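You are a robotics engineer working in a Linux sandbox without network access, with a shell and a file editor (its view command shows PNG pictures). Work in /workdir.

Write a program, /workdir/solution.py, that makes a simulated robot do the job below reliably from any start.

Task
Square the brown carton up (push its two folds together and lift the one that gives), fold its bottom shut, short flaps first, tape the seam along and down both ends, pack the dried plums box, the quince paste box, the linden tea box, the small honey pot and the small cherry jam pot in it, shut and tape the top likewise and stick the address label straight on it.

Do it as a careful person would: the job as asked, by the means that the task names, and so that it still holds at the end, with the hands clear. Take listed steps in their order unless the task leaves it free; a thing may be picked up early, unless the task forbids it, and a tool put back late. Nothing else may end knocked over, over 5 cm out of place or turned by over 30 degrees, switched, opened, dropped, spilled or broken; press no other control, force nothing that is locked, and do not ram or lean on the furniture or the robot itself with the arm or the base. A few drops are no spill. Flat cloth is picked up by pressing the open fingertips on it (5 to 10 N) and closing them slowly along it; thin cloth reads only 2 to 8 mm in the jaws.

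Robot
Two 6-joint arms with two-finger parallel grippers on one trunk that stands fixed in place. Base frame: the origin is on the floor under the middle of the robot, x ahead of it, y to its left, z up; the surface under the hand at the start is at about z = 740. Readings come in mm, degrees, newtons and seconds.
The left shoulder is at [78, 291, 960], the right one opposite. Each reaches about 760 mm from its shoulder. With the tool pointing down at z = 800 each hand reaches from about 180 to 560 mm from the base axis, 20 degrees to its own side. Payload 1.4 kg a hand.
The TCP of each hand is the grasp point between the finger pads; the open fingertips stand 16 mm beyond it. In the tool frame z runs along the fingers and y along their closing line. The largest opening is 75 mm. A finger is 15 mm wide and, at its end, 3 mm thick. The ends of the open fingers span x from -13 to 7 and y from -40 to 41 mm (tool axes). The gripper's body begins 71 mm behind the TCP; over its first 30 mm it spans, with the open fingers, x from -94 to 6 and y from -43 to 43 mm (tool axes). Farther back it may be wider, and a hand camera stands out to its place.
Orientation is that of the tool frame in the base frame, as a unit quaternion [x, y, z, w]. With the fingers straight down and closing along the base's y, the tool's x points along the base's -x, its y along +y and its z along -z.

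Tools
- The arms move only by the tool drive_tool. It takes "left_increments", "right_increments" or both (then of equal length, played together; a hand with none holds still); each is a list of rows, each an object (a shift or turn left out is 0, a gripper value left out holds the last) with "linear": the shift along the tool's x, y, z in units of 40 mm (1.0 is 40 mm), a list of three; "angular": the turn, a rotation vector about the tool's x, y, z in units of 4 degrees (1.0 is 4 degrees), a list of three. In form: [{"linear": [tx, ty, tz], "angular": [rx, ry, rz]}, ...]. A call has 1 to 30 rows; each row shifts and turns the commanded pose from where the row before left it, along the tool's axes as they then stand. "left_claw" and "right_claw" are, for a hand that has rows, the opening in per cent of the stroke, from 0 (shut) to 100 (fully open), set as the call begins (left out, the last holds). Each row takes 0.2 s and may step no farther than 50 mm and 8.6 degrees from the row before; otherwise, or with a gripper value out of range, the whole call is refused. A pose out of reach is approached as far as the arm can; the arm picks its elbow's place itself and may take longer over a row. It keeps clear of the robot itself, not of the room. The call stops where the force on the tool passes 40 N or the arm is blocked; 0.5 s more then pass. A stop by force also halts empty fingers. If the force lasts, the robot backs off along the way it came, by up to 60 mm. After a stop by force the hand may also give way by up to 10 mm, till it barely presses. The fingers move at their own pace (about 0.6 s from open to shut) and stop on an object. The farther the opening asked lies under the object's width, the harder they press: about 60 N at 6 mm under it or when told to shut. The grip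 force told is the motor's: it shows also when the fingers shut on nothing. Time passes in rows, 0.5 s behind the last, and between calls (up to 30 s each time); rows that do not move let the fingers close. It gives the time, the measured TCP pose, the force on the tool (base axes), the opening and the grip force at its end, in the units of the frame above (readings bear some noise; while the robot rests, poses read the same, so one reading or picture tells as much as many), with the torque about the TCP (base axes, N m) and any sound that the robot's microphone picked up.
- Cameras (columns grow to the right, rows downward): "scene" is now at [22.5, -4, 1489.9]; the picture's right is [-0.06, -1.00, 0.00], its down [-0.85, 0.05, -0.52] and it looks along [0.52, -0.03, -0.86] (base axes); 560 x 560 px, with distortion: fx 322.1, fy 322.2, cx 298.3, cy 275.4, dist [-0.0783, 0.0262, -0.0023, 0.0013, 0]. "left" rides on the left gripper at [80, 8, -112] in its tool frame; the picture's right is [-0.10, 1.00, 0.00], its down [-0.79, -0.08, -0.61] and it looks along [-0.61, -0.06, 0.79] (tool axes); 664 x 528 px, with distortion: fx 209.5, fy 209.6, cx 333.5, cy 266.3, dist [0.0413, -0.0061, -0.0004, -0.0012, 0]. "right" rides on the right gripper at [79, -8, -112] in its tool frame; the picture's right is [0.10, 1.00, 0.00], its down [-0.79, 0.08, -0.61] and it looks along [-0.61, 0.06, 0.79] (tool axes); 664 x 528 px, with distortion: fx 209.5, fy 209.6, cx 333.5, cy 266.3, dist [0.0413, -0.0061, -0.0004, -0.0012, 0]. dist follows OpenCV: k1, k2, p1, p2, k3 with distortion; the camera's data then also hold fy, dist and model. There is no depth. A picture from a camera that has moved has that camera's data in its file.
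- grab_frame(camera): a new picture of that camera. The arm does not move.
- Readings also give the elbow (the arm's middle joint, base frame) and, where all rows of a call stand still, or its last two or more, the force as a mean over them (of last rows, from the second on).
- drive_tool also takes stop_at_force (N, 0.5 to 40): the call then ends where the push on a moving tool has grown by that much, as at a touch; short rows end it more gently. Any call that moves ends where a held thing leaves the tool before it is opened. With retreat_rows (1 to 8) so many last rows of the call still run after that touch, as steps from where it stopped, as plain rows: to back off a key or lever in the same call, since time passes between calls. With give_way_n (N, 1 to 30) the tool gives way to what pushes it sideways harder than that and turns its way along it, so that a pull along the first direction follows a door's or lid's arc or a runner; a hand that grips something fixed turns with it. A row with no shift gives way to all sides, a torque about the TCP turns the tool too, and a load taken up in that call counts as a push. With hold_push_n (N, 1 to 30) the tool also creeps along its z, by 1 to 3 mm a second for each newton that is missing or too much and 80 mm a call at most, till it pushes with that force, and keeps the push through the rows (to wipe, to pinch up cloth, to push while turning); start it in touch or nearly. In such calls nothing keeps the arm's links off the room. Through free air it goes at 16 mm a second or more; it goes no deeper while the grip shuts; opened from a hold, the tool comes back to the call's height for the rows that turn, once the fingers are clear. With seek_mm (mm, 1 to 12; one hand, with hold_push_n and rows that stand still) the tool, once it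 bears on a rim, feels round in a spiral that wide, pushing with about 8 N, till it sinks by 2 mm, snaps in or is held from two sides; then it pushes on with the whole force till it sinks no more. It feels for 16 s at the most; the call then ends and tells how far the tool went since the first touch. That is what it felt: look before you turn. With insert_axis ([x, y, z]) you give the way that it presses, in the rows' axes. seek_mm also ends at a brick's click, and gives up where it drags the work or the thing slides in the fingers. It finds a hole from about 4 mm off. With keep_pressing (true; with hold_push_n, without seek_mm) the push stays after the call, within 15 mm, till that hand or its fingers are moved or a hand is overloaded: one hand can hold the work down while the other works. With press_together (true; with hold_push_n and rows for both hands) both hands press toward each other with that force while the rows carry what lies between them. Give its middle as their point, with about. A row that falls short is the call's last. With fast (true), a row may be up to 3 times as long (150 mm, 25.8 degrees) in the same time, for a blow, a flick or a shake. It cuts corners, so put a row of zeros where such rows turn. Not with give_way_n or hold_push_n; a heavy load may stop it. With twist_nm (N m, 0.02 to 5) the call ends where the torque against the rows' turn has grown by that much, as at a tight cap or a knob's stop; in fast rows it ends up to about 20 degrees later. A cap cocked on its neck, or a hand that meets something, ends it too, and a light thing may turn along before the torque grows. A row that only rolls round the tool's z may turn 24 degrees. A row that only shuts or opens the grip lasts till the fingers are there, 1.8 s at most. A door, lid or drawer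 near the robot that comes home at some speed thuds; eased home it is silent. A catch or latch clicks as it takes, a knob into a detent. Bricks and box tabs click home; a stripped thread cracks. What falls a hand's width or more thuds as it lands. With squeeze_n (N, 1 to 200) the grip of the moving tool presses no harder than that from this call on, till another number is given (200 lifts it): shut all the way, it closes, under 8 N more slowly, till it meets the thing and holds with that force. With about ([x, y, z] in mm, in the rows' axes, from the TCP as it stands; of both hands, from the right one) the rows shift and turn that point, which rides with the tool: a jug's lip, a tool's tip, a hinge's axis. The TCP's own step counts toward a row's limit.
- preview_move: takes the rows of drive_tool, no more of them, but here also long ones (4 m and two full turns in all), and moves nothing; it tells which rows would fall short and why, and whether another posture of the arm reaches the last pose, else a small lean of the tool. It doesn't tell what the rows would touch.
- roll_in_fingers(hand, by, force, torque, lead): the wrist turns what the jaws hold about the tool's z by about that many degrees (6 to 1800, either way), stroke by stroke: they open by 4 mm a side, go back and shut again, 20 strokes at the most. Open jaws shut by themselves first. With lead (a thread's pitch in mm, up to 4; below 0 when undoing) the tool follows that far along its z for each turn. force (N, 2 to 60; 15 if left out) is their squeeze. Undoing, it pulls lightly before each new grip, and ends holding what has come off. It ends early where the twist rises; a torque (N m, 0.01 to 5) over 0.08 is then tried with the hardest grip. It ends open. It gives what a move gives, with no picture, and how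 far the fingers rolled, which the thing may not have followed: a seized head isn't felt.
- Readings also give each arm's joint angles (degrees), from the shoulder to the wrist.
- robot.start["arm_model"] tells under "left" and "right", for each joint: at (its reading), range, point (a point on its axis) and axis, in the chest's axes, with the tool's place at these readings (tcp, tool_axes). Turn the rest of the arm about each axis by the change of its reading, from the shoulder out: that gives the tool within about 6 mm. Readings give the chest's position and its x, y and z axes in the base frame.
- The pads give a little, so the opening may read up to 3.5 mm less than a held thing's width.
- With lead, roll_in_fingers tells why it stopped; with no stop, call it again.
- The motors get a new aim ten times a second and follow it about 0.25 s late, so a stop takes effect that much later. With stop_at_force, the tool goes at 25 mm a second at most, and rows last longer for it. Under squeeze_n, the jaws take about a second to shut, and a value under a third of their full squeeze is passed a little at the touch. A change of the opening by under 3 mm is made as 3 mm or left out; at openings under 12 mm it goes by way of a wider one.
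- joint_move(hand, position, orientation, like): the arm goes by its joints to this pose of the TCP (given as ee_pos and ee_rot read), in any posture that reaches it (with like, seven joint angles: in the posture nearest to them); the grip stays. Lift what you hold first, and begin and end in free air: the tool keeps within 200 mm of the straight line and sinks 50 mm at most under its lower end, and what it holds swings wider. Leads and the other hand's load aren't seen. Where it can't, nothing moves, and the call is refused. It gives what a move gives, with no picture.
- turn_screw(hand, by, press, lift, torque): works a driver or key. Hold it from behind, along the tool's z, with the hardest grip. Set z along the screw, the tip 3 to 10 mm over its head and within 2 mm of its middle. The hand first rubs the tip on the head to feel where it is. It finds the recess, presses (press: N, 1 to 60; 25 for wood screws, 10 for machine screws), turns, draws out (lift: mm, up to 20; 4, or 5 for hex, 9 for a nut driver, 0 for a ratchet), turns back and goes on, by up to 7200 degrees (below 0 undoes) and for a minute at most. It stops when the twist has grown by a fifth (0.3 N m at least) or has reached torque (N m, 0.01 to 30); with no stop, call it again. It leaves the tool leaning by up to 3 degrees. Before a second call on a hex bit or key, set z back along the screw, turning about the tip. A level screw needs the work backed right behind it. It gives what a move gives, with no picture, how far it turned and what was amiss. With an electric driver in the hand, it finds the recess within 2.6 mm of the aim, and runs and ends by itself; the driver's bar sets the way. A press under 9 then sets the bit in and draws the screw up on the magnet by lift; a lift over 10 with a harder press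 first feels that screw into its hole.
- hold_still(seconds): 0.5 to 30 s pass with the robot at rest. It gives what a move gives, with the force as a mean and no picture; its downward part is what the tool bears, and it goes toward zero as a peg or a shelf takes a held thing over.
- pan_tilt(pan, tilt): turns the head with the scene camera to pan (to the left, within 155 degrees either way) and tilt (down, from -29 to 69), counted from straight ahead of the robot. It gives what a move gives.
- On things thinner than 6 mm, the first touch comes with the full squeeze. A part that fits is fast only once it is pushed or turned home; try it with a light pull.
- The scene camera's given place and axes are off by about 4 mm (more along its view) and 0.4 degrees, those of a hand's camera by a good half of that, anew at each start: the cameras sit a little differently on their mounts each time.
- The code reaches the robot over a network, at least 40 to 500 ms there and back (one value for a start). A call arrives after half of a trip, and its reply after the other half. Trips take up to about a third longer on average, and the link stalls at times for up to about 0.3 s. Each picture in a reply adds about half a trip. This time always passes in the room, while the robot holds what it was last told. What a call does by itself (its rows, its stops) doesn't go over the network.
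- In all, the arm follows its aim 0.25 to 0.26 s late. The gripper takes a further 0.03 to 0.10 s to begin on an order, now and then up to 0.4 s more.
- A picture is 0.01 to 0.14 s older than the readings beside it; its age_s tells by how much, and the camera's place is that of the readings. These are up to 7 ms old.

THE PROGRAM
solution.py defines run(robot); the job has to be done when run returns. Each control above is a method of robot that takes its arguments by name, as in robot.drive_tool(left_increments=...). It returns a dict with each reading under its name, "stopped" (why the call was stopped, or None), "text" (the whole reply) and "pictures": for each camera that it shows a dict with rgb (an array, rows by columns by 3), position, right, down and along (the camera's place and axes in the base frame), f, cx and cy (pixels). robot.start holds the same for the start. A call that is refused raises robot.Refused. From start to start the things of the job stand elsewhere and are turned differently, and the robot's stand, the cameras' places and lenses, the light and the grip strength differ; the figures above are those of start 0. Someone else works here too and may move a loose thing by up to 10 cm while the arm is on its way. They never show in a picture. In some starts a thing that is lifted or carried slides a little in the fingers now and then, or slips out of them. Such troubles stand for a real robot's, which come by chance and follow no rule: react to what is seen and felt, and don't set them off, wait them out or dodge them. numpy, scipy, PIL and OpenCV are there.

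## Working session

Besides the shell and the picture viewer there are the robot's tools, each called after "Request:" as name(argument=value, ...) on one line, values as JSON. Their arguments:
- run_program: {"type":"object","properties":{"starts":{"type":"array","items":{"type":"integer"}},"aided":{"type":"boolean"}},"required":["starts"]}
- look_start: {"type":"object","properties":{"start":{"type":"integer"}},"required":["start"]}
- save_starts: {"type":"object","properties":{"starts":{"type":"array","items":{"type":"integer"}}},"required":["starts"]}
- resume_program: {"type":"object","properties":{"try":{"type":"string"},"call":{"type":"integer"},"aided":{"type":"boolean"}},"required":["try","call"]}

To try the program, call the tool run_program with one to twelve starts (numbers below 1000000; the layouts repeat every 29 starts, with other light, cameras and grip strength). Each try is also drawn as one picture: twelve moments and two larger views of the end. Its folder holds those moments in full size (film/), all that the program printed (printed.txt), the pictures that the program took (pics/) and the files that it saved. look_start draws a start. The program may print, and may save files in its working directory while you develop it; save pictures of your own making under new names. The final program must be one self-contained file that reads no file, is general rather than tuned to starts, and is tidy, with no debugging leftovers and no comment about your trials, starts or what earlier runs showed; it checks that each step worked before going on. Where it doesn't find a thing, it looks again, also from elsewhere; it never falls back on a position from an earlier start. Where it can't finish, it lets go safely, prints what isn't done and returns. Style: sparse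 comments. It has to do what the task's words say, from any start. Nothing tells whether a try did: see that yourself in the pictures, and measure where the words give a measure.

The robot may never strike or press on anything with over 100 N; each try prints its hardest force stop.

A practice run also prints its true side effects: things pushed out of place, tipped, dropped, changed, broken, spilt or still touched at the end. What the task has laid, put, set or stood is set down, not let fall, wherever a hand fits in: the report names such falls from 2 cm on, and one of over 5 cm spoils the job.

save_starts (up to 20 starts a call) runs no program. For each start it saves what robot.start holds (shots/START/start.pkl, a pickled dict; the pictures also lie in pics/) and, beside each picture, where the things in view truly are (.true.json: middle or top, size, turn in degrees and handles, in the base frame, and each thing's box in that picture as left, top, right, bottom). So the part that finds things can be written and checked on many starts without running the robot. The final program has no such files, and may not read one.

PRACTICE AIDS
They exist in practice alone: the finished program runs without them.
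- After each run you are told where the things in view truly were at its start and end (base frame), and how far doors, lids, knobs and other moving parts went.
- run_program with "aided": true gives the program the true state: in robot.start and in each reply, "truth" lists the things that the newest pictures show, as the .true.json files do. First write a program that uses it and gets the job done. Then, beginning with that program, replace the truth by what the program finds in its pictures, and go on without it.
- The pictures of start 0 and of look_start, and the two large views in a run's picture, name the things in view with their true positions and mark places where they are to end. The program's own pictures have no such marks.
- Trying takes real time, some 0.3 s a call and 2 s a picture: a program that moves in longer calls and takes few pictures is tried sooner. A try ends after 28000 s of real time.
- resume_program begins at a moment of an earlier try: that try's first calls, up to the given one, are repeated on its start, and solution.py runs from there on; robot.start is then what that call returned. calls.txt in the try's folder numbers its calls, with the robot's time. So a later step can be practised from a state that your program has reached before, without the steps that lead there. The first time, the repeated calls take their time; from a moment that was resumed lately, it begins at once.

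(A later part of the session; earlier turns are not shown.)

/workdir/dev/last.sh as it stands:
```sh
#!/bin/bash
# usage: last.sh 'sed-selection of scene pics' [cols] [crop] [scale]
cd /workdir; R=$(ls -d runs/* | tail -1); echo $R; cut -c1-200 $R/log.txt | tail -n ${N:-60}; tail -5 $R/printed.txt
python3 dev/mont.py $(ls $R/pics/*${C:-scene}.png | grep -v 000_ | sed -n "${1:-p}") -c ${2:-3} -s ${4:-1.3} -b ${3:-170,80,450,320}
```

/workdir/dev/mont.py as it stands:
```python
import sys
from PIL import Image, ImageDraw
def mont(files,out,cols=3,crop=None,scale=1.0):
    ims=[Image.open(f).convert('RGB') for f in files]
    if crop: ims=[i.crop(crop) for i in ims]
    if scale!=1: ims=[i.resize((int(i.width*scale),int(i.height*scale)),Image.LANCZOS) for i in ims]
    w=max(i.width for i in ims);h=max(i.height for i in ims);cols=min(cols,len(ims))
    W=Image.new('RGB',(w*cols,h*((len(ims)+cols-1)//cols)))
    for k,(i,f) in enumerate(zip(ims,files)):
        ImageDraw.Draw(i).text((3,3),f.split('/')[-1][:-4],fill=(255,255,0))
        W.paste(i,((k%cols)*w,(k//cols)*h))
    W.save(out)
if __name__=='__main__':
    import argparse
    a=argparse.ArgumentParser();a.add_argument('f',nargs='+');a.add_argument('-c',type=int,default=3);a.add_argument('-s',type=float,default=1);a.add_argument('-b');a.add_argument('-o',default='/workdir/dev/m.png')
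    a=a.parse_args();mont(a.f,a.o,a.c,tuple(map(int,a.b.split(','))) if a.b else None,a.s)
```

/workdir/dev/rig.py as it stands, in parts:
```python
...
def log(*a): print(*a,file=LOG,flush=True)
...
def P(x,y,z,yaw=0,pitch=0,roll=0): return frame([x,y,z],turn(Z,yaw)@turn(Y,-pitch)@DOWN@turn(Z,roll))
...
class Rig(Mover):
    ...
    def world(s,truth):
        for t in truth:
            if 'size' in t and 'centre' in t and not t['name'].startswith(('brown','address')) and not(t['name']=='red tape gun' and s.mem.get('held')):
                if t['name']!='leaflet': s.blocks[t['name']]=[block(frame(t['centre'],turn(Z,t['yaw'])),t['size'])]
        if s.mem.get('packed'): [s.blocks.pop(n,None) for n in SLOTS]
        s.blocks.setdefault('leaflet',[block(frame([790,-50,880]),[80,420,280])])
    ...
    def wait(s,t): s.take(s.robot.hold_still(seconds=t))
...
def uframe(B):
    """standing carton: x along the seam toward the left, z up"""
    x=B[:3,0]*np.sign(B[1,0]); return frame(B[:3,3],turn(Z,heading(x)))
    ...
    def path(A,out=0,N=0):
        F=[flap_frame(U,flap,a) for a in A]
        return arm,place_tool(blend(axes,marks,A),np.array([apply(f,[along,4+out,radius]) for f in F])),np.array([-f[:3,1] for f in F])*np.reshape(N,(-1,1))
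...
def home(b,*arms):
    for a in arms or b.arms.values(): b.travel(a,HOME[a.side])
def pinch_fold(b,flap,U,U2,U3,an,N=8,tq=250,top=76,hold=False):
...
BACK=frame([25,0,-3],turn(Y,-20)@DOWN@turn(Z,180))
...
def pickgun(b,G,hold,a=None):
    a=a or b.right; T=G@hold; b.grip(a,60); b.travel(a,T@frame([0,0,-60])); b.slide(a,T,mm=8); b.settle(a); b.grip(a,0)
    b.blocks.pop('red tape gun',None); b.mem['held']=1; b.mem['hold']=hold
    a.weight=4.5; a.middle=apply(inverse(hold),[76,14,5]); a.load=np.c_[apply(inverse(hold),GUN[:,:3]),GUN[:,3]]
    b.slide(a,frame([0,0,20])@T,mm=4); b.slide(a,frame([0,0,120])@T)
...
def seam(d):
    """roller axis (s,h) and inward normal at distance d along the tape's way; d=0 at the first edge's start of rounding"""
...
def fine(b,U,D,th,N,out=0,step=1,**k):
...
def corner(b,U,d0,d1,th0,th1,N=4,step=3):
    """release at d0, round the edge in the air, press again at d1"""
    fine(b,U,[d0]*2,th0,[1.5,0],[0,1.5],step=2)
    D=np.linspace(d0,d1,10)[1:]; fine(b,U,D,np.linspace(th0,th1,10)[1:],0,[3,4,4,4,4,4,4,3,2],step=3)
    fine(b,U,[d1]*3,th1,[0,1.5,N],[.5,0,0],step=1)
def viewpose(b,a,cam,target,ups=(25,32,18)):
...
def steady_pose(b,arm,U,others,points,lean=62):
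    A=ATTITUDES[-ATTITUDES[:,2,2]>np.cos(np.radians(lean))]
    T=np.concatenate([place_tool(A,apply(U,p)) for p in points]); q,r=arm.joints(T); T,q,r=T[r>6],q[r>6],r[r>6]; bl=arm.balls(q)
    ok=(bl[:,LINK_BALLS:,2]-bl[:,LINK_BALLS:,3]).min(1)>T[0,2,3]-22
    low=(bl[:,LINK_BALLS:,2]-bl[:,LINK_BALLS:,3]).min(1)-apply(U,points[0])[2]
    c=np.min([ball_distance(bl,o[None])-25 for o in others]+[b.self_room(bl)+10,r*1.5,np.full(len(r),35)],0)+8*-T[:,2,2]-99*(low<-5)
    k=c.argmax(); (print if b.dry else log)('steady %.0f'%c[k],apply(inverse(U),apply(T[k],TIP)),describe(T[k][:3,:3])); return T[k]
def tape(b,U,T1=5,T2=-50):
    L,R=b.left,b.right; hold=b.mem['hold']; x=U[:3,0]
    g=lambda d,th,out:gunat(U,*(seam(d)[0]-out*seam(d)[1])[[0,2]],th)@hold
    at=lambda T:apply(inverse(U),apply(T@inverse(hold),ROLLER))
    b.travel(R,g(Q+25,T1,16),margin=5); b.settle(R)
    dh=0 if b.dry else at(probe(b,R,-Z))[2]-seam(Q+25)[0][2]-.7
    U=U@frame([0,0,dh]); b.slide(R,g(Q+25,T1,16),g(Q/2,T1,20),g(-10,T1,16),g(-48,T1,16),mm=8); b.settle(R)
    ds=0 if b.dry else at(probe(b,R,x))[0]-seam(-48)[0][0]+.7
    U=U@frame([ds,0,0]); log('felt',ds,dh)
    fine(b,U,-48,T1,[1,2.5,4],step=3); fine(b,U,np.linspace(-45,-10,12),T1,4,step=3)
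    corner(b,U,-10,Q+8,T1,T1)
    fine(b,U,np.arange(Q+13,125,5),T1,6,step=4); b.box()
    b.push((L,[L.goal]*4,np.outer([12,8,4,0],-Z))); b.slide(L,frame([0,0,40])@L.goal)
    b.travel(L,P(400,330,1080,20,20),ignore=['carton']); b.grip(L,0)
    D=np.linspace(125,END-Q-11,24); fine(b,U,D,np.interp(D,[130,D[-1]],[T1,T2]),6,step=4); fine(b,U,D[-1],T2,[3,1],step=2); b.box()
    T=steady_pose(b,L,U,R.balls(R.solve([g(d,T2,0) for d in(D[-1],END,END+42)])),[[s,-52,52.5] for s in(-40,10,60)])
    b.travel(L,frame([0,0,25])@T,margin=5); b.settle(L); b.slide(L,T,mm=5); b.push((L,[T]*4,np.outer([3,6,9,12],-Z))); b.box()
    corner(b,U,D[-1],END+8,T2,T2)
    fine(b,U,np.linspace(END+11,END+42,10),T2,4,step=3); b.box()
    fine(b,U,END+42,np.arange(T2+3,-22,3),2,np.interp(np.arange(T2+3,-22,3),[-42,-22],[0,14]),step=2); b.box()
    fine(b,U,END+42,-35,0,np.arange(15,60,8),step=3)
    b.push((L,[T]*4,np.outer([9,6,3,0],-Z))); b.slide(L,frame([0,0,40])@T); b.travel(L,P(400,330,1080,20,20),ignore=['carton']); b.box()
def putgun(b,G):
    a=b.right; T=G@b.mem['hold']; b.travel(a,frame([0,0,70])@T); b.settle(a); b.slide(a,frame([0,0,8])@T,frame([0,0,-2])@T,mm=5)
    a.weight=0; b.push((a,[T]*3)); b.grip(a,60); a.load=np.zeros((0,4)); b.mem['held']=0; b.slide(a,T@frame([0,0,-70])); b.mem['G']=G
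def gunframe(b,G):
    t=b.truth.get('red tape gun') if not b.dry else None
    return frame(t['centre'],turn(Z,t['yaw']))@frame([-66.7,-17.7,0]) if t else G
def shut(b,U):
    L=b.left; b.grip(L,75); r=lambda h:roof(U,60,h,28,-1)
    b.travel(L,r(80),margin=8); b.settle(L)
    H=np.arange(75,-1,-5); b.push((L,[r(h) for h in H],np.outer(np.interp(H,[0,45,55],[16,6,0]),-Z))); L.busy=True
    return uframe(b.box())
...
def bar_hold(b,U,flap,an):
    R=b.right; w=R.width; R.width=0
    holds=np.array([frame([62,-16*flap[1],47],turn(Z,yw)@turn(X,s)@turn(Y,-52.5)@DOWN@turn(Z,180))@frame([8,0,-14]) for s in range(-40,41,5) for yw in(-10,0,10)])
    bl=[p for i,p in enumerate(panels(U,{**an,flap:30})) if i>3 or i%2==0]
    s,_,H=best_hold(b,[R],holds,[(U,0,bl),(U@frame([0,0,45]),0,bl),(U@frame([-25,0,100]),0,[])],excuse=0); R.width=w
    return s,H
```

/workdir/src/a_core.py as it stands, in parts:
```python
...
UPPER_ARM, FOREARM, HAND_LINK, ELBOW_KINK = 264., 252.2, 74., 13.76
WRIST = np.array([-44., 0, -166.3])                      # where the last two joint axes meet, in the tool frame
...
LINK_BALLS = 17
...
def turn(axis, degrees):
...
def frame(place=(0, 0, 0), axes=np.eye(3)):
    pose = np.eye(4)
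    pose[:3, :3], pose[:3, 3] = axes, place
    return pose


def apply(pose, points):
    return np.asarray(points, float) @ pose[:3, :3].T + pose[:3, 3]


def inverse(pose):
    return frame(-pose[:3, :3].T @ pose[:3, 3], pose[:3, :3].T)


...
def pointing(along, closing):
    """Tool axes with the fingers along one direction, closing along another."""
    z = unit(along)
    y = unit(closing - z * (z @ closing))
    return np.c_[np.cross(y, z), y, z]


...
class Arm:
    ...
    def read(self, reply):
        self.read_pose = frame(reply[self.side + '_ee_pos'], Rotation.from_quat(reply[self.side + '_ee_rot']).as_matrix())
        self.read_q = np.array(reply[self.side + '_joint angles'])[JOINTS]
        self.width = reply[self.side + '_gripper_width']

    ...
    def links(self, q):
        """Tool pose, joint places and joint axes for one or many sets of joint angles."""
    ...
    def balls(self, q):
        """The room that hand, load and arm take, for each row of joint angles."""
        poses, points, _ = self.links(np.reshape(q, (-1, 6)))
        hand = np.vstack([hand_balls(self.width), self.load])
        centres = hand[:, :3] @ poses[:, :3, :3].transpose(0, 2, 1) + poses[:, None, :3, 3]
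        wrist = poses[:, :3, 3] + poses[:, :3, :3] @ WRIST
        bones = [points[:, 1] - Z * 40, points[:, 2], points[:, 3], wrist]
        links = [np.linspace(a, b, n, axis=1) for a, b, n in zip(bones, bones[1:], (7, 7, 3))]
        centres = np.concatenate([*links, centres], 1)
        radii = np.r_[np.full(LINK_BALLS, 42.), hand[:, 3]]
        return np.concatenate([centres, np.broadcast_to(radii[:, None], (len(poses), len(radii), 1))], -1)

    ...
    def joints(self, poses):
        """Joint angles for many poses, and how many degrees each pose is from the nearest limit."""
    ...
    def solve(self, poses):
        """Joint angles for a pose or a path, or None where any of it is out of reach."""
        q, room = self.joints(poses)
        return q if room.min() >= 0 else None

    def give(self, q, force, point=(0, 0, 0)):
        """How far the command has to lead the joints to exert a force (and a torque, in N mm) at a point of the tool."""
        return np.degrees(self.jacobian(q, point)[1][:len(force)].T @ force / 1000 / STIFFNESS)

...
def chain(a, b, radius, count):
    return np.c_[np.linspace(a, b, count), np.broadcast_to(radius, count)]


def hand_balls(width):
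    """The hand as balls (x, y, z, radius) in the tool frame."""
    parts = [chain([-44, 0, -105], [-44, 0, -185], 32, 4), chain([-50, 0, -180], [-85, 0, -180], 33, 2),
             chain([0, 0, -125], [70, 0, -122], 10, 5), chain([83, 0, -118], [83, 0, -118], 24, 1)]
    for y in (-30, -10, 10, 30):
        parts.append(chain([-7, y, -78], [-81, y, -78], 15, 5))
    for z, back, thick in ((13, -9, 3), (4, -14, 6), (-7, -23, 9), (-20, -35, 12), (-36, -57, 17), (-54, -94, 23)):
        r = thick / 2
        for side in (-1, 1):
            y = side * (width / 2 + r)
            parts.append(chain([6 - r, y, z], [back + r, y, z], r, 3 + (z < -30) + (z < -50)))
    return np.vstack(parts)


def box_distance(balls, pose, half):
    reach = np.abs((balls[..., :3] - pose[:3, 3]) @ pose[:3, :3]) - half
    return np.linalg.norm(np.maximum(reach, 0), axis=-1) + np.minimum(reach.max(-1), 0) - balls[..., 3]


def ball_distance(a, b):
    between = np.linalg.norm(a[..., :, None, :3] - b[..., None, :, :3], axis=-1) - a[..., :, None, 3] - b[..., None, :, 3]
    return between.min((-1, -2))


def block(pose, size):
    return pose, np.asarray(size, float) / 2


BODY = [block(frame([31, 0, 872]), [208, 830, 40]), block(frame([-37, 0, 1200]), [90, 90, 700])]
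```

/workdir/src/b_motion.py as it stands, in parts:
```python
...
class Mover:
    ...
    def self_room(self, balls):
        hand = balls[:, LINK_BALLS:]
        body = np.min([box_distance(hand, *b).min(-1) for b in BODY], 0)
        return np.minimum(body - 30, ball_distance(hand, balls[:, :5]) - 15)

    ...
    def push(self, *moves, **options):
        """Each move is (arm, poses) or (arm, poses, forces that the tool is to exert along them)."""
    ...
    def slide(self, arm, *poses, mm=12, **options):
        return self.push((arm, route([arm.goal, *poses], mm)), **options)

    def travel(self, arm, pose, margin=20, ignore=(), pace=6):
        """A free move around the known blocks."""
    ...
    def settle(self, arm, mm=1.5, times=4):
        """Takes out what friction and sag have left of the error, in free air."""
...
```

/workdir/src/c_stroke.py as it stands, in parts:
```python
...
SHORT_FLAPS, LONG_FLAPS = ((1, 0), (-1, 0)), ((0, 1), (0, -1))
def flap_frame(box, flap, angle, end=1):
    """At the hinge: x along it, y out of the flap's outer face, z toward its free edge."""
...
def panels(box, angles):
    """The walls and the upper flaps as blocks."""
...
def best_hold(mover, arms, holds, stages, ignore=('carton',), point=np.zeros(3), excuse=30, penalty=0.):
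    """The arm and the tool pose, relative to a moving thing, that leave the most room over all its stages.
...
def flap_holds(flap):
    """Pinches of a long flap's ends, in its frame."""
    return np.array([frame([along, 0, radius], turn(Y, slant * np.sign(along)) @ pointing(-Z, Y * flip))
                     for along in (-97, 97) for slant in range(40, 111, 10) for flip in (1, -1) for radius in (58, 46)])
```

Request:
resume_program(try="069_start12", call=753, aided=true)

```text
start 12: the program crashed; ended at 1208 s after 59 calls; force stops 0; side effects: sk parcel front top is still touched; picture: runs/070_start12/film.png
truly, at the start (base frame, mm): brown carton middle [440.0, 25.0, 742.0], turned -90.0 degrees; dried plums box middle [327.0, 244.0, 758.0], turned 77.0 degrees; brown carton inside top [395.0, 25.0, 818.0], turned -90.0 degrees; quince paste box middle [357.0, 420.0, 754.0], turned -6.0 degrees; linden tea box middle [530.0, 435.0, 760.0], turned -176.0 degrees; small honey pot middle [483.0, -488.0, 761.0], turned 83.0 degrees; small cherry jam pot middle [563.0, -473.0, 761.0], turned 130.0 degrees; address label middle [550.0, 240.0, 815.0], turned -90.0 degrees; red tape gun middle [456.0, -341.0, 769.0], turned 2.0 degrees; brown carton left bottom flap middle [355.0, 60.0, 748.0], turned to 0.0 degrees (shut 90.0, open 0.0); brown carton front bottom flap middle [351.0, 25.0, 742.0], turned to 0.0 degrees (shut 90.0, open 0.0); brown carton left wall middle [440.0, 60.0, 748.0], turned to 2.0 degrees (shut 90.0, open 0.0); brown carton right bottom flap middle [355.0, -160.0, 744.0], turned to -0.0 degrees (shut 90.0, open 0.0); brown carton left top flap middle [525.0, 60.0, 748.0], turned to 0.0 degrees (shut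 90.0, open 0.0); brown carton back bottom flap middle [351.0, -125.0, 751.0], turned to 0.0 degrees (shut 90.0, open 0.0); label feeder middle [576.0, 240.0, 777.0], turned -90.0 degrees
truly, at the end (base frame, mm): brown carton middle [518.0, -50.0, 792.0], turned -39.0 degrees; dried plums box middle [525.0, -111.0, 765.0], turned 139.0 degrees; quince paste box middle [501.0, -101.0, 804.0], turned -38.0 degrees; address label middle [556.0, 243.0, 815.0], turned -90.0 degrees; brown carton left top flap middle [413.0, -62.0, 842.0], turned to 86.1 degrees (shut 90.0, open 0.0); brown carton front top flap middle [503.0, -67.0, 873.0], turned to 37.2 degrees (shut 90.0, open 0.0); brown carton left wall middle [383.0, -39.0, 792.0], turned to 89.5 degrees (shut 90.0, open 0.0); brown carton back top flap middle [435.0, -152.0, 874.0], turned to 35.1 degrees (shut 90.0, open 0.0); brown carton back wall middle [421.0, -169.0, 792.0], turned to 90.5 degrees (shut 90.0, open 0.0); brown carton right top flap middle [527.0, -156.0, 842.0], turned to 85.8 degrees (shut 90.0, open 0.0); brown carton right wall middle [556.0, -180.0, 792.0], turned to 89.5 degrees (shut 90.0, open 0.0); label feeder middle [576.0, 240.0, 777.0], turned -90.0 degrees; leaflet middle [799.0, -50.0, 873.0], turned -90.0 degrees; red tape gun middle [345.0, -502.0, 769.0], turned -100.0 degrees
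truly, parts that move: brown carton left bottom flap turns from 90 (shut) to 0 (open) degrees: 0 at the start, 0 to 89.7 on the way, 89.7 at the end; brown carton front bottom flap turns from 90 (shut) to 0 (open) degrees: 0 at the start, 0 to 90 on the way, 90 at the end; brown carton left wall turns from 90 (shut) to 0 (open) degrees: 2 at the start, 2 to 89.5 on the way, 89.5 at the end; brown carton right bottom flap turns from 90 (shut) to 0 (open) degrees: -0 at the start, -0 to -0 on the way, -0 at the end; brown carton left top flap turns from 90 (shut) to 0 (open) degrees: 0 at the start, 0 to 88.3 on the way, 86.1 at the end; brown carton back bottom flap turns from 90 (shut) to 0 (open) degrees: 0 at the start, 0 to 0 on the way, 0 at the end; brown carton right top flap turns from 90 (shut) to 0 (open) degrees: 63.2 at the start, 63.2 to 96.9 on the way, 85.8 at the end; brown carton back top flap turns from 90 (shut) to 0 (open) degrees: 1 at the start, 0.1 to 77.3 on the way, 35.1 at the end
Traceback (most recent call last):
  File "solution.py", line 10, in run
    U=pinch_fold(b,(0,-1),U,at(468,-110,140),at(468,-110,141),an)
  File "/workdir/dev/rig.py", line 143, in pinch_fold
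    fold(36,top); b.box()
    ~~~~^^^^^^^^
  File "/workdir/dev/rig.py", line 136, in fold
    def fold(m0,m): A=np.linspace(m0,m,int(abs(m-m0)/3)+2)[1:]; b.push((L,[at(x) for x in A],[W(x) for x in A]))
                                                                ~~~~~~^^^^^^^^^^^^^^^^^^^^^^^^^^^^^^^^^^^^^^^^^^
  File "/workdir/src/b_motion.py", line 91, in push
    return self.drive(paths, leads, **options)
           ~~~~~~~~~~^^^^^^^^^^^^^^^^^^^^^^^^^
  File "/workdir/dev/rig.py", line 58, in drive
    ok=super().drive(paths,leads,**k)
  File "/workdir/src/b_motion.py", line 66, in drive
    raise Trouble(verdict)
a_core.Trouble: left hand would fall short: row 13, 14 (row 13: the arm would meet the robot's body; short by 3.0 mm and 3.0 degrees; no clear posture reaches the last pose from here; it does with the tool turned by [5.0, 14.0, 0.0] degrees about the base axes)
```

```bash
cd /workdir; dev/last.sh '3p;4p;5p;6p;7p;9p;11p;12p;13p' 3 200,80,440,300 1.4; grep -n "hold_still" runs/070*/calls.txt | tail -3
```

```text
runs/070_start12
resumed /workdir/runs/069_start12/state.pkl
#0 t=1123 BOX a=89.5 [429.3 -98.6 792.1] x [ 20. -98.  -0.] z [  0.  -0. 100.] res 0.6 lb=90 lt=71 rt=63
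8 [97.  0. 46.] [-94.    0.  -34.2] [ 34.2   0.  -94. ]
left grip 35.7
left grip 2.6
#1 t=1138 BOX a=89.5 [ 433.4 -102.8  792.1] x [ 19. -98.  -0.] z [ -0.  -0. 100.] res 0.5 lb=90 lt=71 rt=63
bar 15
right grip 0.0
   TEXT the right forearm leant on something, up to 13 N
#2 t=1155 BOX a=89.5 [ 433.5 -102.8  792.2] x [ 19. -98.  -0.] z [  0.  -0. 100.] res 0.5 ft=-9 lb=90 lt=76 rt=96
   right at [452.7 -40.9 872.9] err [12.9  3.9 18.9  1.  -6.1  0.4] F [-2.5  0.  -4.5] w 0.0
   TEXT the right forearm leant on something, up to 14 N
#3 t=1160 BOX a=87.4 [ 433.9 -102.6  792.2] x [ 19. -98.  -0.] z [  0.  -0. 100.] res 0.7 bt=35 ft=-8 lb=90 lt=82 rt=97
   TEXT the right forearm leant on something, up to 17 N
#4 t=1170 BOX a=87.4 [ 433.8 -102.3  792.1] x [ 19. -98.  -0.] z [  0.  -0. 100.] res 0.6 bt=37 lb=90 lt=82 rt=90
#5 t=1175 BOX a=87.4 [ 435.2 -101.6  792.1] x [ 19. -98.  -0.] z [  0.  -0. 100.] res 0.8 bt=77 lb=90 lt=88 rt=89
left grip 35.7
#6 t=1188 BOX a=87.4 [ 469.7 -109.4  792.1] x [ 79. -61.  -0.] z [  0.  -0. 100.] res 0.5 bt=40 lb=90 lt=83 rt=88
ONE 21
6 [-97.   0.  58.] [ 94.    0.  -34.2] [-34.2   0.  -94. ]
left grip 35.7
left grip 2.6
#7 t=1202 BOX a=87.4 [ 468.3 -108.4  792.1] x [ 78. -63.  -0.] z [  0.  -0. 100.] res 0.6 bt=40 lb=90 lt=83 rt=88
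#8 t=1207 BOX a=89.5 [ 468.9 -109.1  792.1] x [ 77. -63.  -0.] z [  0.  -0. 100.] res 0.5 bt=35 ft=37 lb=90 lt=86 rt=86
  File "/workdir/dev/rig.py", line 58, in drive
    ok=super().drive(paths,leads,**k)
  File "/workdir/src/b_motion.py", line 66, in drive
    raise Trouble(verdict)
a_core.Trouble: left hand would fall short: row 13, 14 (row 13: the arm would meet the robot's body; short by 3.0 mm and 3.0 degrees; no clear posture reaches the last pose from here; it does with the tool turned by [5.0, 14.0, 0.0] degrees about the base axes)
729:729 1090.0 s hold_still
753:753 1123.4 s hold_still
797:797 1189.6 s hold_still
```

View /workdir/dev/m.png

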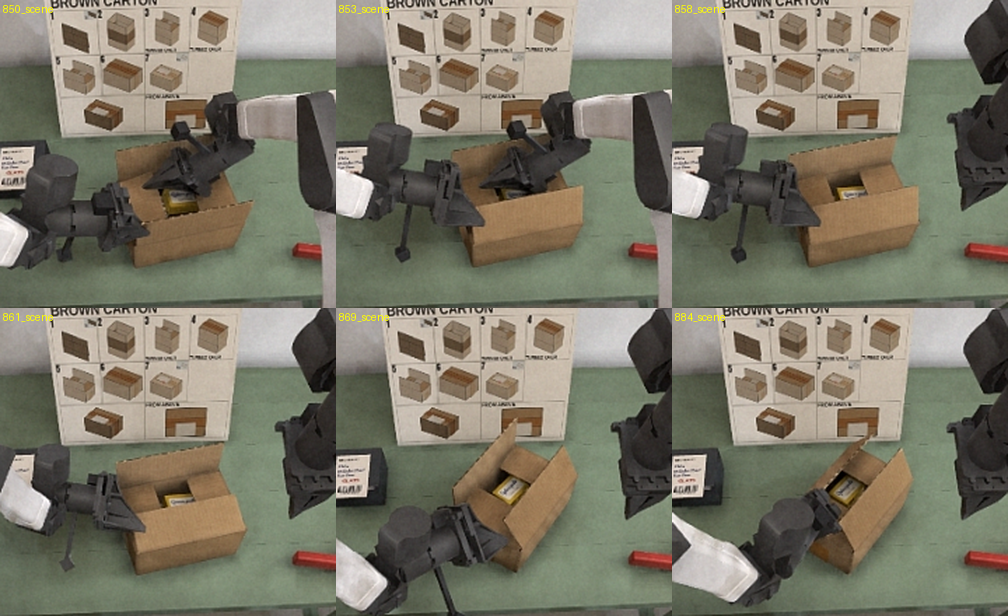

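```bash
cd /workdir; cat > dev/ov.py <<'E'
"""overlay of the ball model on a saved shot: ov.py RUN SHOT [x0,y0,x1,y1] [scale]"""
import sys,glob,pickle; sys.path[:0]=['/workdir/src','/workdir/dev']
from c_stroke import *
from PIL import Image,ImageDraw
d=glob.glob('/workdir/runs/%03d_*'%int(sys.argv[1]))[0]; c,p,T,hs,tr=pickle.load(open(d+'/shot%02d.pkl'%int(sys.argv[2]),'rb'))
box=list(map(int,sys.argv[3].split(','))); S=float(sys.argv[4]); st=pickle.load(open('/workdir/shots/12/start.pkl','rb'))
im=Image.fromarray(np.asarray(p['rgb'],np.uint8)).crop(box); im=im.resize((int(im.width*S),int(im.height*S)),Image.LANCZOS); im2=im.copy(); dr=ImageDraw.Draw(im2)
K=np.array([[p['f'],0,p['cx']],[0,p.get('fy',p['f']),p['cy']],[0,0,1]])
for h,(pose,w) in hs.items():
    a=Arm(st,h); a.width=w; bl=a.balls(a.joints(pose)[0])[0]; q=apply(inverse(T),bl[:,:3]); ok=q[:,2]>50
    uv=cv2.projectPoints(q[ok],np.zeros(3),np.zeros(3),K,np.array(p['dist'],float))[0][:,0]
    for (u,v),r in zip((uv-box[:2]+.5)*S,bl[ok,3]/q[ok,2]*p['f']*S): dr.ellipse([u-r,v-r,u+r,v+r],outline=(0,255,255))
W=Image.new('RGB',(im.width*2,im.height)); W.paste(im,(0,0)); W.paste(im2,(im.width,0)); W.save('/workdir/dev/m.png')
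E
python3 dev/ov.py 70 2 290,100,450,290 4
```

```text
(no output)
```

View /workdir/dev/m.png

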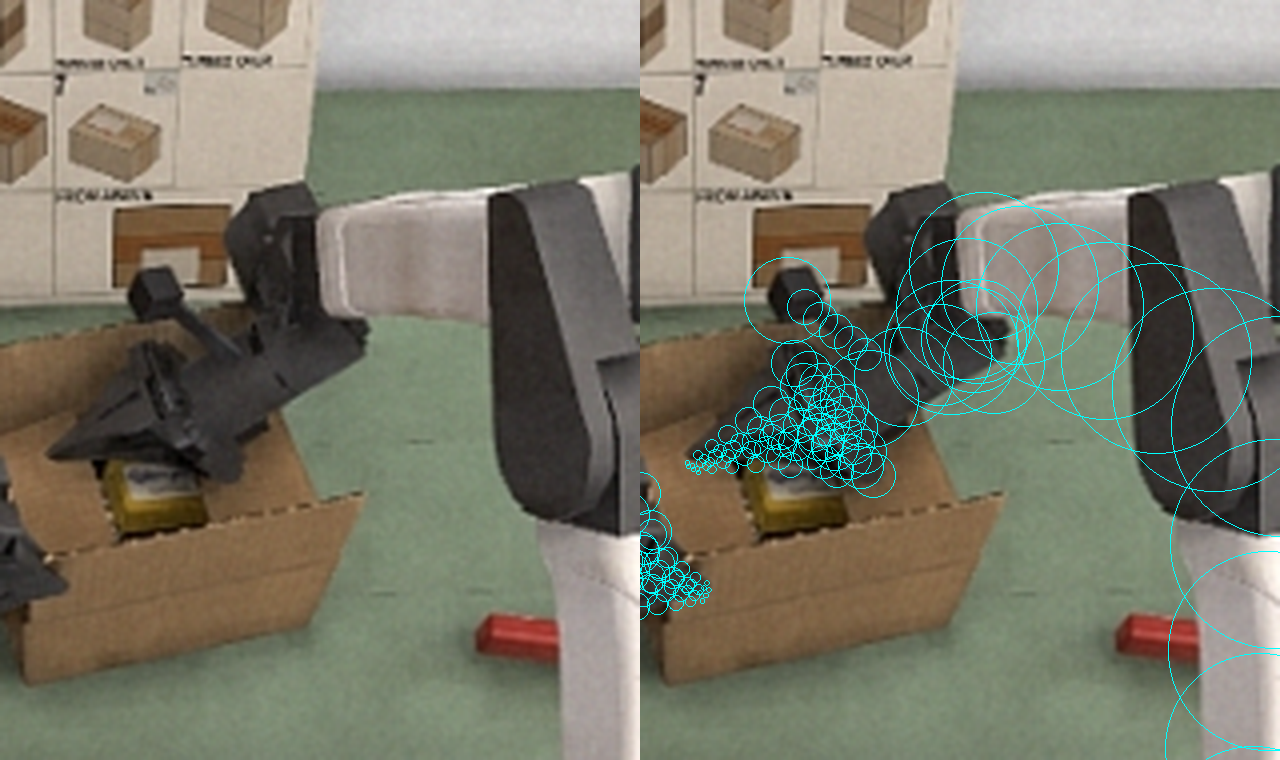

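```bash
cd /workdir; python3 - <<'E'
s=open('src/a_core.py').read()
old=s[s.index("        poses, points, _ = self.links(np.reshape(q, (-1, 6)))"):s.index("        return np.concatenate([centres, np.broadcast_to(radii")]
new='''        poses, points, axes = self.links(np.reshape(q, (-1, 6)))
        hand = np.vstack([hand_balls(self.width), self.load])
        centres = hand[:, :3] @ poses[:, :3, :3].transpose(0, 2, 1) + poses[:, None, :3, 3]
        wrist = poses[:, :3, 3] + poses[:, :3, :3] @ WRIST
        shoulder, elbow, knuckle = points[:, 1], points[:, 2], points[:, 3]
        side = np.cross(Z, (wrist - self.points[0]) / np.hypot(*(wrist - self.points[0]).T[:2])[:, None])
        kink = elbow + (knuckle - elbow) * .056 + np.cross(knuckle - elbow, side) * .231
        motor = np.cross(wrist - knuckle, side) / HAND_LINK * 45
        bones = ((shoulder - Z * 40, elbow, 7), (kink, knuckle, 7), (knuckle + motor * .6, wrist + motor, 3))
        centres = np.concatenate([*[np.linspace(a, b, n, axis=1) for a, b, n in bones], centres], 1)
        radii = np.r_[np.repeat([42., 38, 35], [7, 7, 3]), hand[:, 3]]
'''
s=s.replace(old,new).replace("chain([-44, 0, -105], [-44, 0, -185], 32, 4), chain([-50, 0, -180], [-85, 0, -180], 33, 2),\n             chain([0, 0, -125]","chain([-44, 0, -105], [-44, 0, -185], 32, 4),\n             chain([0, 0, -125]").replace("poses, points, axes = self.links(np.reshape","poses, points, _ = self.links(np.reshape")
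open('src/a_core.py','w').write(s)
E
python3 dev/ov.py 70 2 130,100,480,290 2.6; cp dev/m.png /tmp/a.png; python3 dev/ov.py 70 8 100,150,350,340 2.6;  cp dev/m.png /tmp/b.png; python3 dev/mont.py /tmp/a.png /tmp/b.png -c 1 -s .85
python3 - <<'E'
import pickle
st=pickle.load(open('/workdir/shots/12/start.pkl','rb')); import numpy as np
m=st['arm_model']['right']; print(np.round(m['point'],1)); print(np.round(m['axis'],2), m['at'], m['tcp'])
E
```

```text
[[  60.  -300.   -40.9]
 [  77.6 -309.5    0. ]
 [  77.6 -309.5    0. ]
 [ 104.6 -324.2  262.2]
 [ 324.6 -443.6  231.5]
 [ 358.6 -462.1  157. ]
 [ 323.5 -443.1  122.2]]
[[ 0.    0.    1.  ]
 [ 0.48  0.88  0.  ]
 [ 0.    0.    0.  ]
 [ 0.48  0.88  0.  ]
 [ 0.48  0.88  0.  ]
 [-0.88  0.48  0.01]
 [-0.01  0.   -1.  ]] [-28.49, 6.68, 0.0, 104.08, 69.88, 90.14, -27.86] [278.1, -442.2, -8.3]
```

View /workdir/dev/m.png

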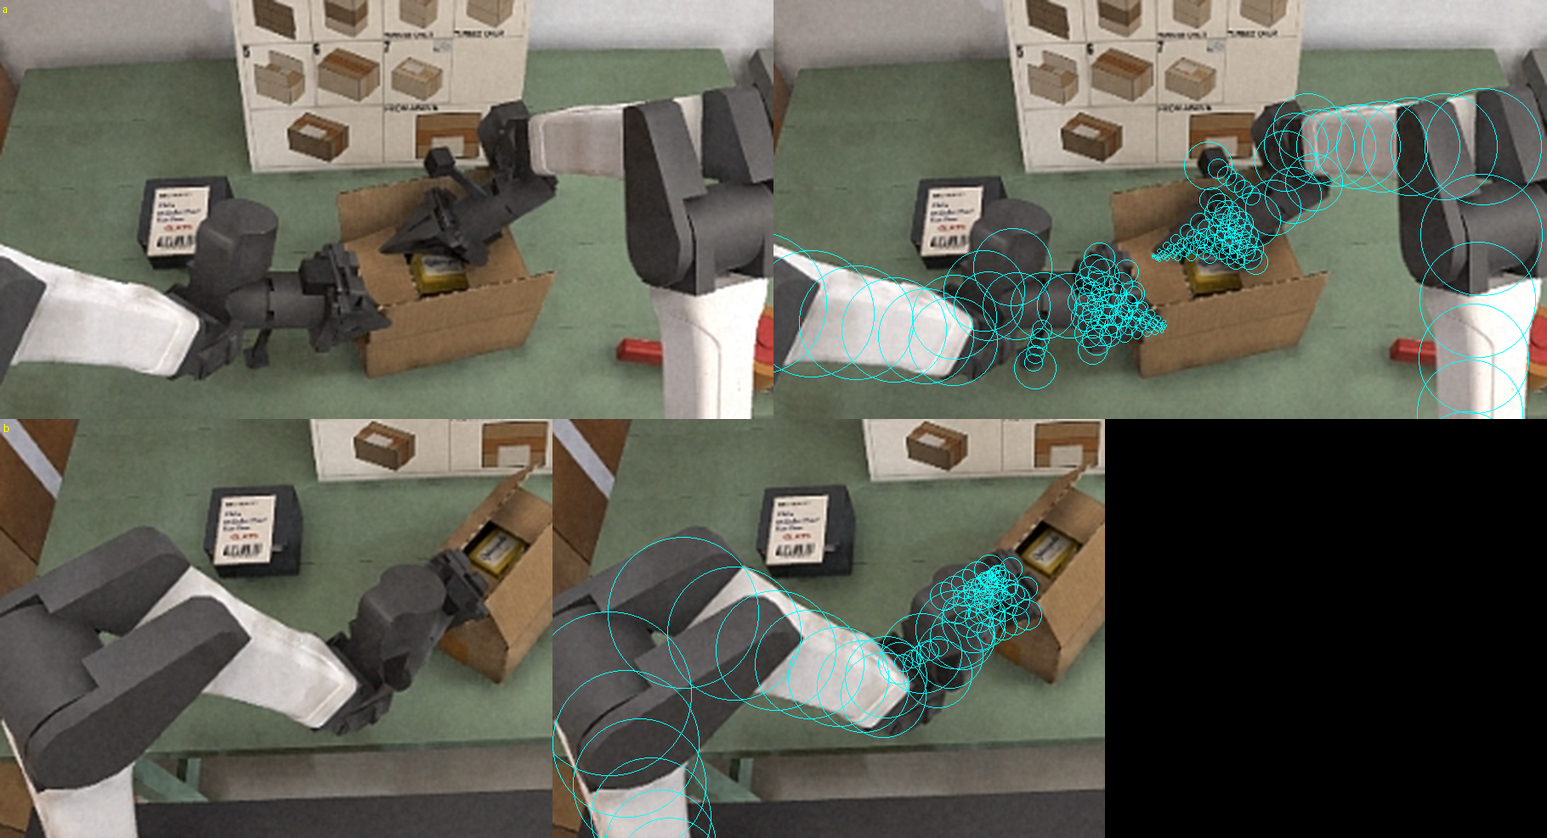

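```bash
cd /workdir; sed -i 's|/ HAND_LINK \* 45|/ HAND_LINK * 60|; s|knuckle + motor \* .6|knuckle + motor * .35|' src/a_core.py; cat > dev/s1.py <<'E'
from tsearch import *
L=b.left; L.width=3
h=frame([-97,0,58],turn(Y,-70)@pointing(-Z,Y*1)); 
hs=flap_holds(0); h=[x for x in hs if np.allclose(x[:3,3],[-97,0,58]) and np.allclose(x[:3,2],[.94,0,-.342],atol=.01) and np.allclose(x[:3,0],[-.342,0,-.94],atol=.01)][0]
U=frame([468,-110,792.1],turn(Z,140))
for m in(36,60,70,73,76):
    T=flap_frame(U,(0,-1),m)@h; q=L.solve(T); F=flap_frame(U,(0,-1),m); f=-Z*8
    q2=q+L.give(q,np.r_[f,np.cross(F[:3,3]-T[:3,3],f)+np.cross(F[:3,1],F[:3,2])*250])-L.offset
    bl=L.balls(q2)[0]; d=np.min([box_distance(bl,*x) for x in BODY],0)
    print(m,q,'links',d[7:17],'hand',d[17:].min(),bl[17+d[17:].argmin()],'arm',ball_distance(bl[17:],bl[:5]),ball_distance(bl[14:17],bl[:5]))
E
cd dev; python3 s1.py
```

```text
36 [ 51.3  25.  134.4 -52.  112.4 -30.9] links [165.8 168.2 171.1 174.3 141.  111.1  86.8 106.9 122.9 141.4] hand 95.42818228450979 [253.1  50.  939.8  32. ] arm 186.61369187923236 133.87316790008563
60 [ 58.1  38.1 132.2 -68.3 125.  -54.5] links [152.7 154.  155.5 125.7  90.6  59.9  39.2  55.2  74.2  94.3] hand 58.325153112424545 [225.3  16.  891.3  32. ] arm 192.05606097991887 129.7829563594128
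70 [ 59.9  45.  130.4 -76.9 128.5 -65.8] links [154.  154.2 137.2 100.2  66.   38.8  27.7  37.6  58.4  79.4] hand 50.96036753266108 [218.    6.8 866.1  32. ] arm 194.54330430497203 128.96767071854552
73 [ 60.3  47.2 129.7 -79.5 129.2 -69.3] links [155.2 155.  129.   92.2  58.8  33.6  26.3  34.1  55.1  76. ] hand 49.29434132564646 [216.3   4.7 858.1  32. ] arm 194.49618127973127 128.94887048279372
76 [ 60.6  49.5 129.  -82.2 129.9 -72.8] links [156.8 156.  120.6  84.3  51.9  29.4  25.   32.   52.6  73.2] hand 47.91190565772442 [214.9   2.9 850.   32. ] arm 194.42170271167743 129.0558224092874
```

```bash
cd /workdir; python3 - <<'E'
s=open('src/b_motion.py').read()
s=s.replace("""        hand = balls[:, LINK_BALLS:]
        body = np.min([box_distance(hand, *b).min(-1) for b in BODY], 0)
        return np.minimum(body - 30, ball_distance(hand, balls[:, :5]) - 15)""","""        body = np.min([box_distance(balls[:, 10:], *b).min(-1) for b in BODY], 0)
        return np.minimum(body - 31, ball_distance(balls[:, LINK_BALLS:], balls[:, :5]) - 15)""")
open('src/b_motion.py','w').write(s)
E
cat > dev/s1.py <<'E'
from tsearch import *
L=b.left; L.width=4
b.blocks['leaf']=[block(frame([790,-50,880]),[80,420,280])]
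an={f:88 for f in SHORT_FLAPS}; an.update({f:0 for f in LONG_FLAPS})
HS=(85,95,105,115,125,135,145,155)
def sc(U,flap,an):
    st=[(flap_frame(U,flap,m),0,panels(U,{**an,flap:m})) for m in np.linspace(0,76,4)]+[(flap_frame(U,flap,0),50,[]),(flap_frame(U,flap,44),50,[])]
    s,a,hd=best_hold(b,[L],flap_holds(flap),st)
    if hd is None: return -99
    return min(s,b.self_room(L.balls(L.joints(np.array([p@hd for p,_,_ in st]))[0])).min()*2)
print(HS)
for z in (792.3,866):
    for x,y in((430,-50),(430,-100),(465,-60),(465,-110),(465,-160),(500,-50),(500,-110),(500,-160),(530,-80)):
        o=[[],[],[]]
        for h in HS:
            U=frame([x,y,z],turn(Z,h))
            o[0].append(sc(U,(0,1),an)); o[1].append(bar_hold(b,U,(0,1),an)[0]); o[2].append(sc(U,(0,-1),{**an,(0,1):38}))
        print(z,(x,y),*[' '.join('%3.0f'%v if v>-9 else '  .' for v in r) for r in o],sep=' | ')
E
cd dev; python3 s1.py
```

```text
(85, 95, 105, 115, 125, 135, 145, 155)
792.3 | (430, -50) |   .   .   8   8   3  -5  -5   . |   3   8   4   2   2   .   .   . |   .   .   .   .   .   .  -5   .
792.3 | (430, -100) |   1  12   8   8   3  -5  -5   . |   6   8   2   0   2   .   .   . |   .   .   .   .   .  -5   .   .
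792.3 | (465, -60) |   .   .  16   8   6   3  -5   . |   3   8   2   1   2   .   .   . |   .   .   .   .  -4  -6   .   .
792.3 | (465, -110) |   2  13  16   8   8   3   3  -4 |   9   6   2   1  -5   .   .   . |   .   4   .   0   0   0   .  -2
792.3 | (465, -160) |  11  16  16  11   8   7   4  -4 |   8   2   0   2   .   .   .   . |  15   9   7   4   7   9  -3   .
792.3 | (500, -50) |   .   5  16  10   8   3   3  -5 |   3   8   2   1   .   .   .   . |   .   8   .   .  -4   0   0   9
792.3 | (500, -110) |   .  11  16  14   8   7   3   3 |   9   5   2   1   .   .   .   . |   .  11   7   2   0   6   9   9
792.3 | (500, -160) |   9  16  16  16  10   8   8   8 |   8   2   0  -5   .   .   .   . |  14  16   9   9   9   9  12  16
792.3 | (530, -80) |   .  11  16  16   8   8   6   3 |   8   8   2  -5   .   .   .   . |   .  15   9   4   2   4   9   9
866 | (430, -50) |   .   8  16  13   8   8   5   3 |   3   8   4   2  -1   .   .   . |   .  11   7   3   4   9   9   9
866 | (430, -100) |   2  16  16  16   8   8   7   7 |   6   8   2   0   .   .   .   . |   .  14   9   9   9   9   9   9
866 | (465, -60) |   .   9  16  16  11   8   8   8 |   3   8   2   1   .   .   .   . |   .  13   9   9   9   9   9  14
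866 | (465, -110) |   2  16  16  16  16  10   8   9 |  10   6   2   1   .   .   .   . |   .  16  14   9   9  11  16  16
866 | (465, -160) |  11  16  16  16  16  16  16   9 |   8   2   0   .   .   .   .   . |  15  16  16  16  16  16  16  16
866 | (500, -50) |   .   6  16  16  16  11   8   8 |   3   8   2  -3   .   .   .   . |   .  12  16   9   9   9   9  15
866 | (500, -110) |   .  16  16  16  16  16  14  15 |   9   4   2   .   .   .   .   . |   .  16  16  16  14  15  16  16
866 | (500, -160) |  10  16  16  16  16  17  16  16 |   8   2   0   .   .   .   .   . |   8  16  16  16  16  16  16  16
866 | (530, -80) |   .  11  16  16  16  16  15  15 |   7   8   2   .   .   .   .   . |   .  15  16  16  15  15  16  16
```

```bash
cd /workdir
cat > solution.py <<'E'
import sys; sys.path.insert(0,'/workdir/dev')
from rig import *
def run(robot):
    b=Rig(robot); L,R=b.left,b.right
    b.mem["packed"]=1; b.world([]); U=uframe(b.box()); G=gunframe(b,b.mem['G'])
    an={f:86 for f in SHORT_FLAPS}; an.update({(0,1):40,(0,-1):0})
    at=lambda x,y,h:frame([x,y,U[2,3]],turn(Z,h))
    U=pinch_fold(b,(0,-1),U,at(500,-140,148),at(468,-112,139),an)
    b.wait(.5); log('TWO',b.n)
    U=shut(b,U); b.wait(.5); pickgun(b,G,BACK); tape(b,U); putgun(b,G); home(b); b.box(); b.wait(.5)
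E
sed -i 's/np.interp(H,\[0,45,55\],\[16,6,0\])/np.interp(H,[0,45,55],[20,6,0])/' dev/rig.py; python3 dev/dry.py 70 797
```

```text
8 [-97.   0.  58.] [ 98.5   0.  -17.4] [-17.4   0.  -98.5]
WARN line 10 right red tape gun -33
steady 37 [ 10.  -52.   52.5] (lean 60 to -98, x to 161)
dry ok
```

```bash
cd /workdir; grep -v "grip\|resumed" runs/056_start12/log.txt | tail -32 | cut -c1-330
```

```text
felt -2.290368600339195 3.0180161695673204
-48/4.0:(-123,11.4)
-39/4.0:(-123,12.8) -29/4.0:(-123,23.8) -20/4.0:(-123,31.2) -10/4.0:(-123,39.8)*RIP
-10/0.0:(-128,47.3)
2/0.0:(-131,58.7) 15/0.0:(-122,61.0) 27/0.0:(-106,66.9)
27/0.0:(-106,66.6) 27/1.5:(-106,65.7) 27/4.0:(-105,64.0)
47/6.0:(-90,59.5)*RIP 67/6.0:(-66,59.2)*RIP 87/6.0:(-44,58.8)*RIP 107/6.0:(-25,58.5)*RIP 122/6.0:(-9,58.6)*RIP
#10 t=478 BOX a=89.8 [ 467.2 -112.6  866.2] x [ 76. -66.  -0.] z [  -0.   -0. -100.] res 0.7 bb=90 fb=90 ft=3 lb=90 rb=90
139/6.0:(15,58.2)*RIP 158/6.0:(30,58.2)*RIP 178/6.0:(49,58.4)*RIP 197/6.0:(66,58.6)*RIP 216/6.0:(81,58.5)*RIP 235/6.0:(102,58.8)*RIP
235/1.0:(102,60.4)
#11 t=503 BOX a=89.8 [ 468.6 -110.7  866.1] x [ 75. -66.  -0.] z [  -0.    0. -100.] res 0.7 bb=90 fb=90 lb=90 rb=90
steady 27 [ 10.  -52.   52.5] (lean 36 to -90, x to -108)
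WARN line 10 arms 30
WARN line 10 arms 29
#12 t=517 BOX a=89.8 [ 468.2 -111.3  866.1] x [ 75. -66.  -0.] z [  -0.    0. -100.] res 0.5 bb=90 fb=90 lb=90 rb=90
WARN line 10 arms 24
235/0.0:(103,61.8)
WARN line 10 arms 26
247/0.0:(120,67.0) 260/0.0:(132,61.2) 273/0.0:(129,43.0)
273/0.0:(128,44.7) 273/1.5:(121,47.0) 273/4.0:(116,51.9)*RIP
283/4.0:(111,54.5)*RIP 293/4.0:(111,54.3) 303/4.0:(114,51.6) 307/4.0:(120,-28.6)*RIP
#13 t=537 BOX a=89.8 [ 468.2 -111.5  866.1] x [ 75. -66.  -0.] z [  -0.    0. -100.] res 0.6 bb=90 fb=90 lb=90 rb=90
WARN line 10 arms 30
WARN line 10 arms 19
WARN line 10 arms 11
WARN line 10 arms 3
WARN line 10 arms -1
307/2.0:(121,-9.7) 307/2.0:(122,-0.0)*SNAP 307/2.0:(124,4.3) 307/2.0:(127,8.1) 307/2.0:(128,8.5)
#14 t=545 BOX a=89.8 [ 468.2 -111.5  866.1] x [ 75. -66.  -0.] z [  -0.    0. -100.] res 0.6 bb=90 fb=90 lb=90 rb=90
307/0.0:(152,6.7) 307/0.0:(178,9.3)
#15 t=558 BOX a=89.8 [ 468.2 -111.9  866.1] x [ 76. -66.  -0.] z [  -0.    0. -100.] res 0.5 bb=90 fb=90 lb=90 rb=90
#16 t=593 BOX a=89.8 [ 468.2 -112.   866.2] x [ 76. -65.  -0.] z [  -0.   -0. -100.] res 0.6 bb=90 fb=90 ft=2 lb=90 rb=90
```

```bash
cd /workdir; python3 - <<'E'
s=open('dev/rig.py').read()
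old=s[s.index("    D=np.linspace(125,END-Q-11,24)"):s.index("def putgun")]
new='''    D=np.linspace(125,END-Q-9,24); fine(b,U,D,np.interp(D,[130,D[-1]],[T1,T2]),6,step=4); fine(b,U,D[-1],T2,[3,1],step=2); b.box()
    if not b.dry: dh=at(R.pose)[2]+1-seam(D[-1])[0][2]; U=U@frame([0,0,dh]); log('dh',dh)
    T=steady_pose(b,L,U,R.balls(R.solve([g(d,T2,0) for d in(D[-1],END,END+45)])),[[s,-52,52.5] for s in(-40,10,60)])
    b.travel(L,frame([0,0,25])@T,margin=5); b.settle(L); b.slide(L,T,mm=5); b.push((L,[T]*4,np.outer([3,6,9,12],-Z))); b.box()
    corner(b,U,D[-1],END+15,T2,T2)
    fine(b,U,np.linspace(END+18,END+45,10),T2,4,step=2); b.box()
    fine(b,U,END+45,T2,[3,2,1,0],step=2); fine(b,U,END+45,T2,0,np.arange(4,30,5),step=3)
    b.push((L,[T]*4,np.outer([9,6,3,0],-Z))); b.slide(L,frame([0,0,40])@T); b.travel(L,P(400,330,1080,20,20),ignore=['carton']); b.box()
'''
s=s.replace(old,new).replace("fine(b,U,[d1]*3,th1,[0,1.5,N],[.5,0,0],step=1)","fine(b,U,[d1]*5,th1,[0,0,1,2.5,N],[2,.5,0,0,0],step=1)")
open('dev/rig.py','w').write(s)
E
python3 dev/dry.py 70 797
```

```text
8 [-97.   0.  58.] [ 98.5   0.  -17.4] [-17.4   0.  -98.5]
WARN line 10 right red tape gun -33
steady 37 [ 10.  -52.   52.5] (lean 60 to -98, x to 161)
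dry ok
```

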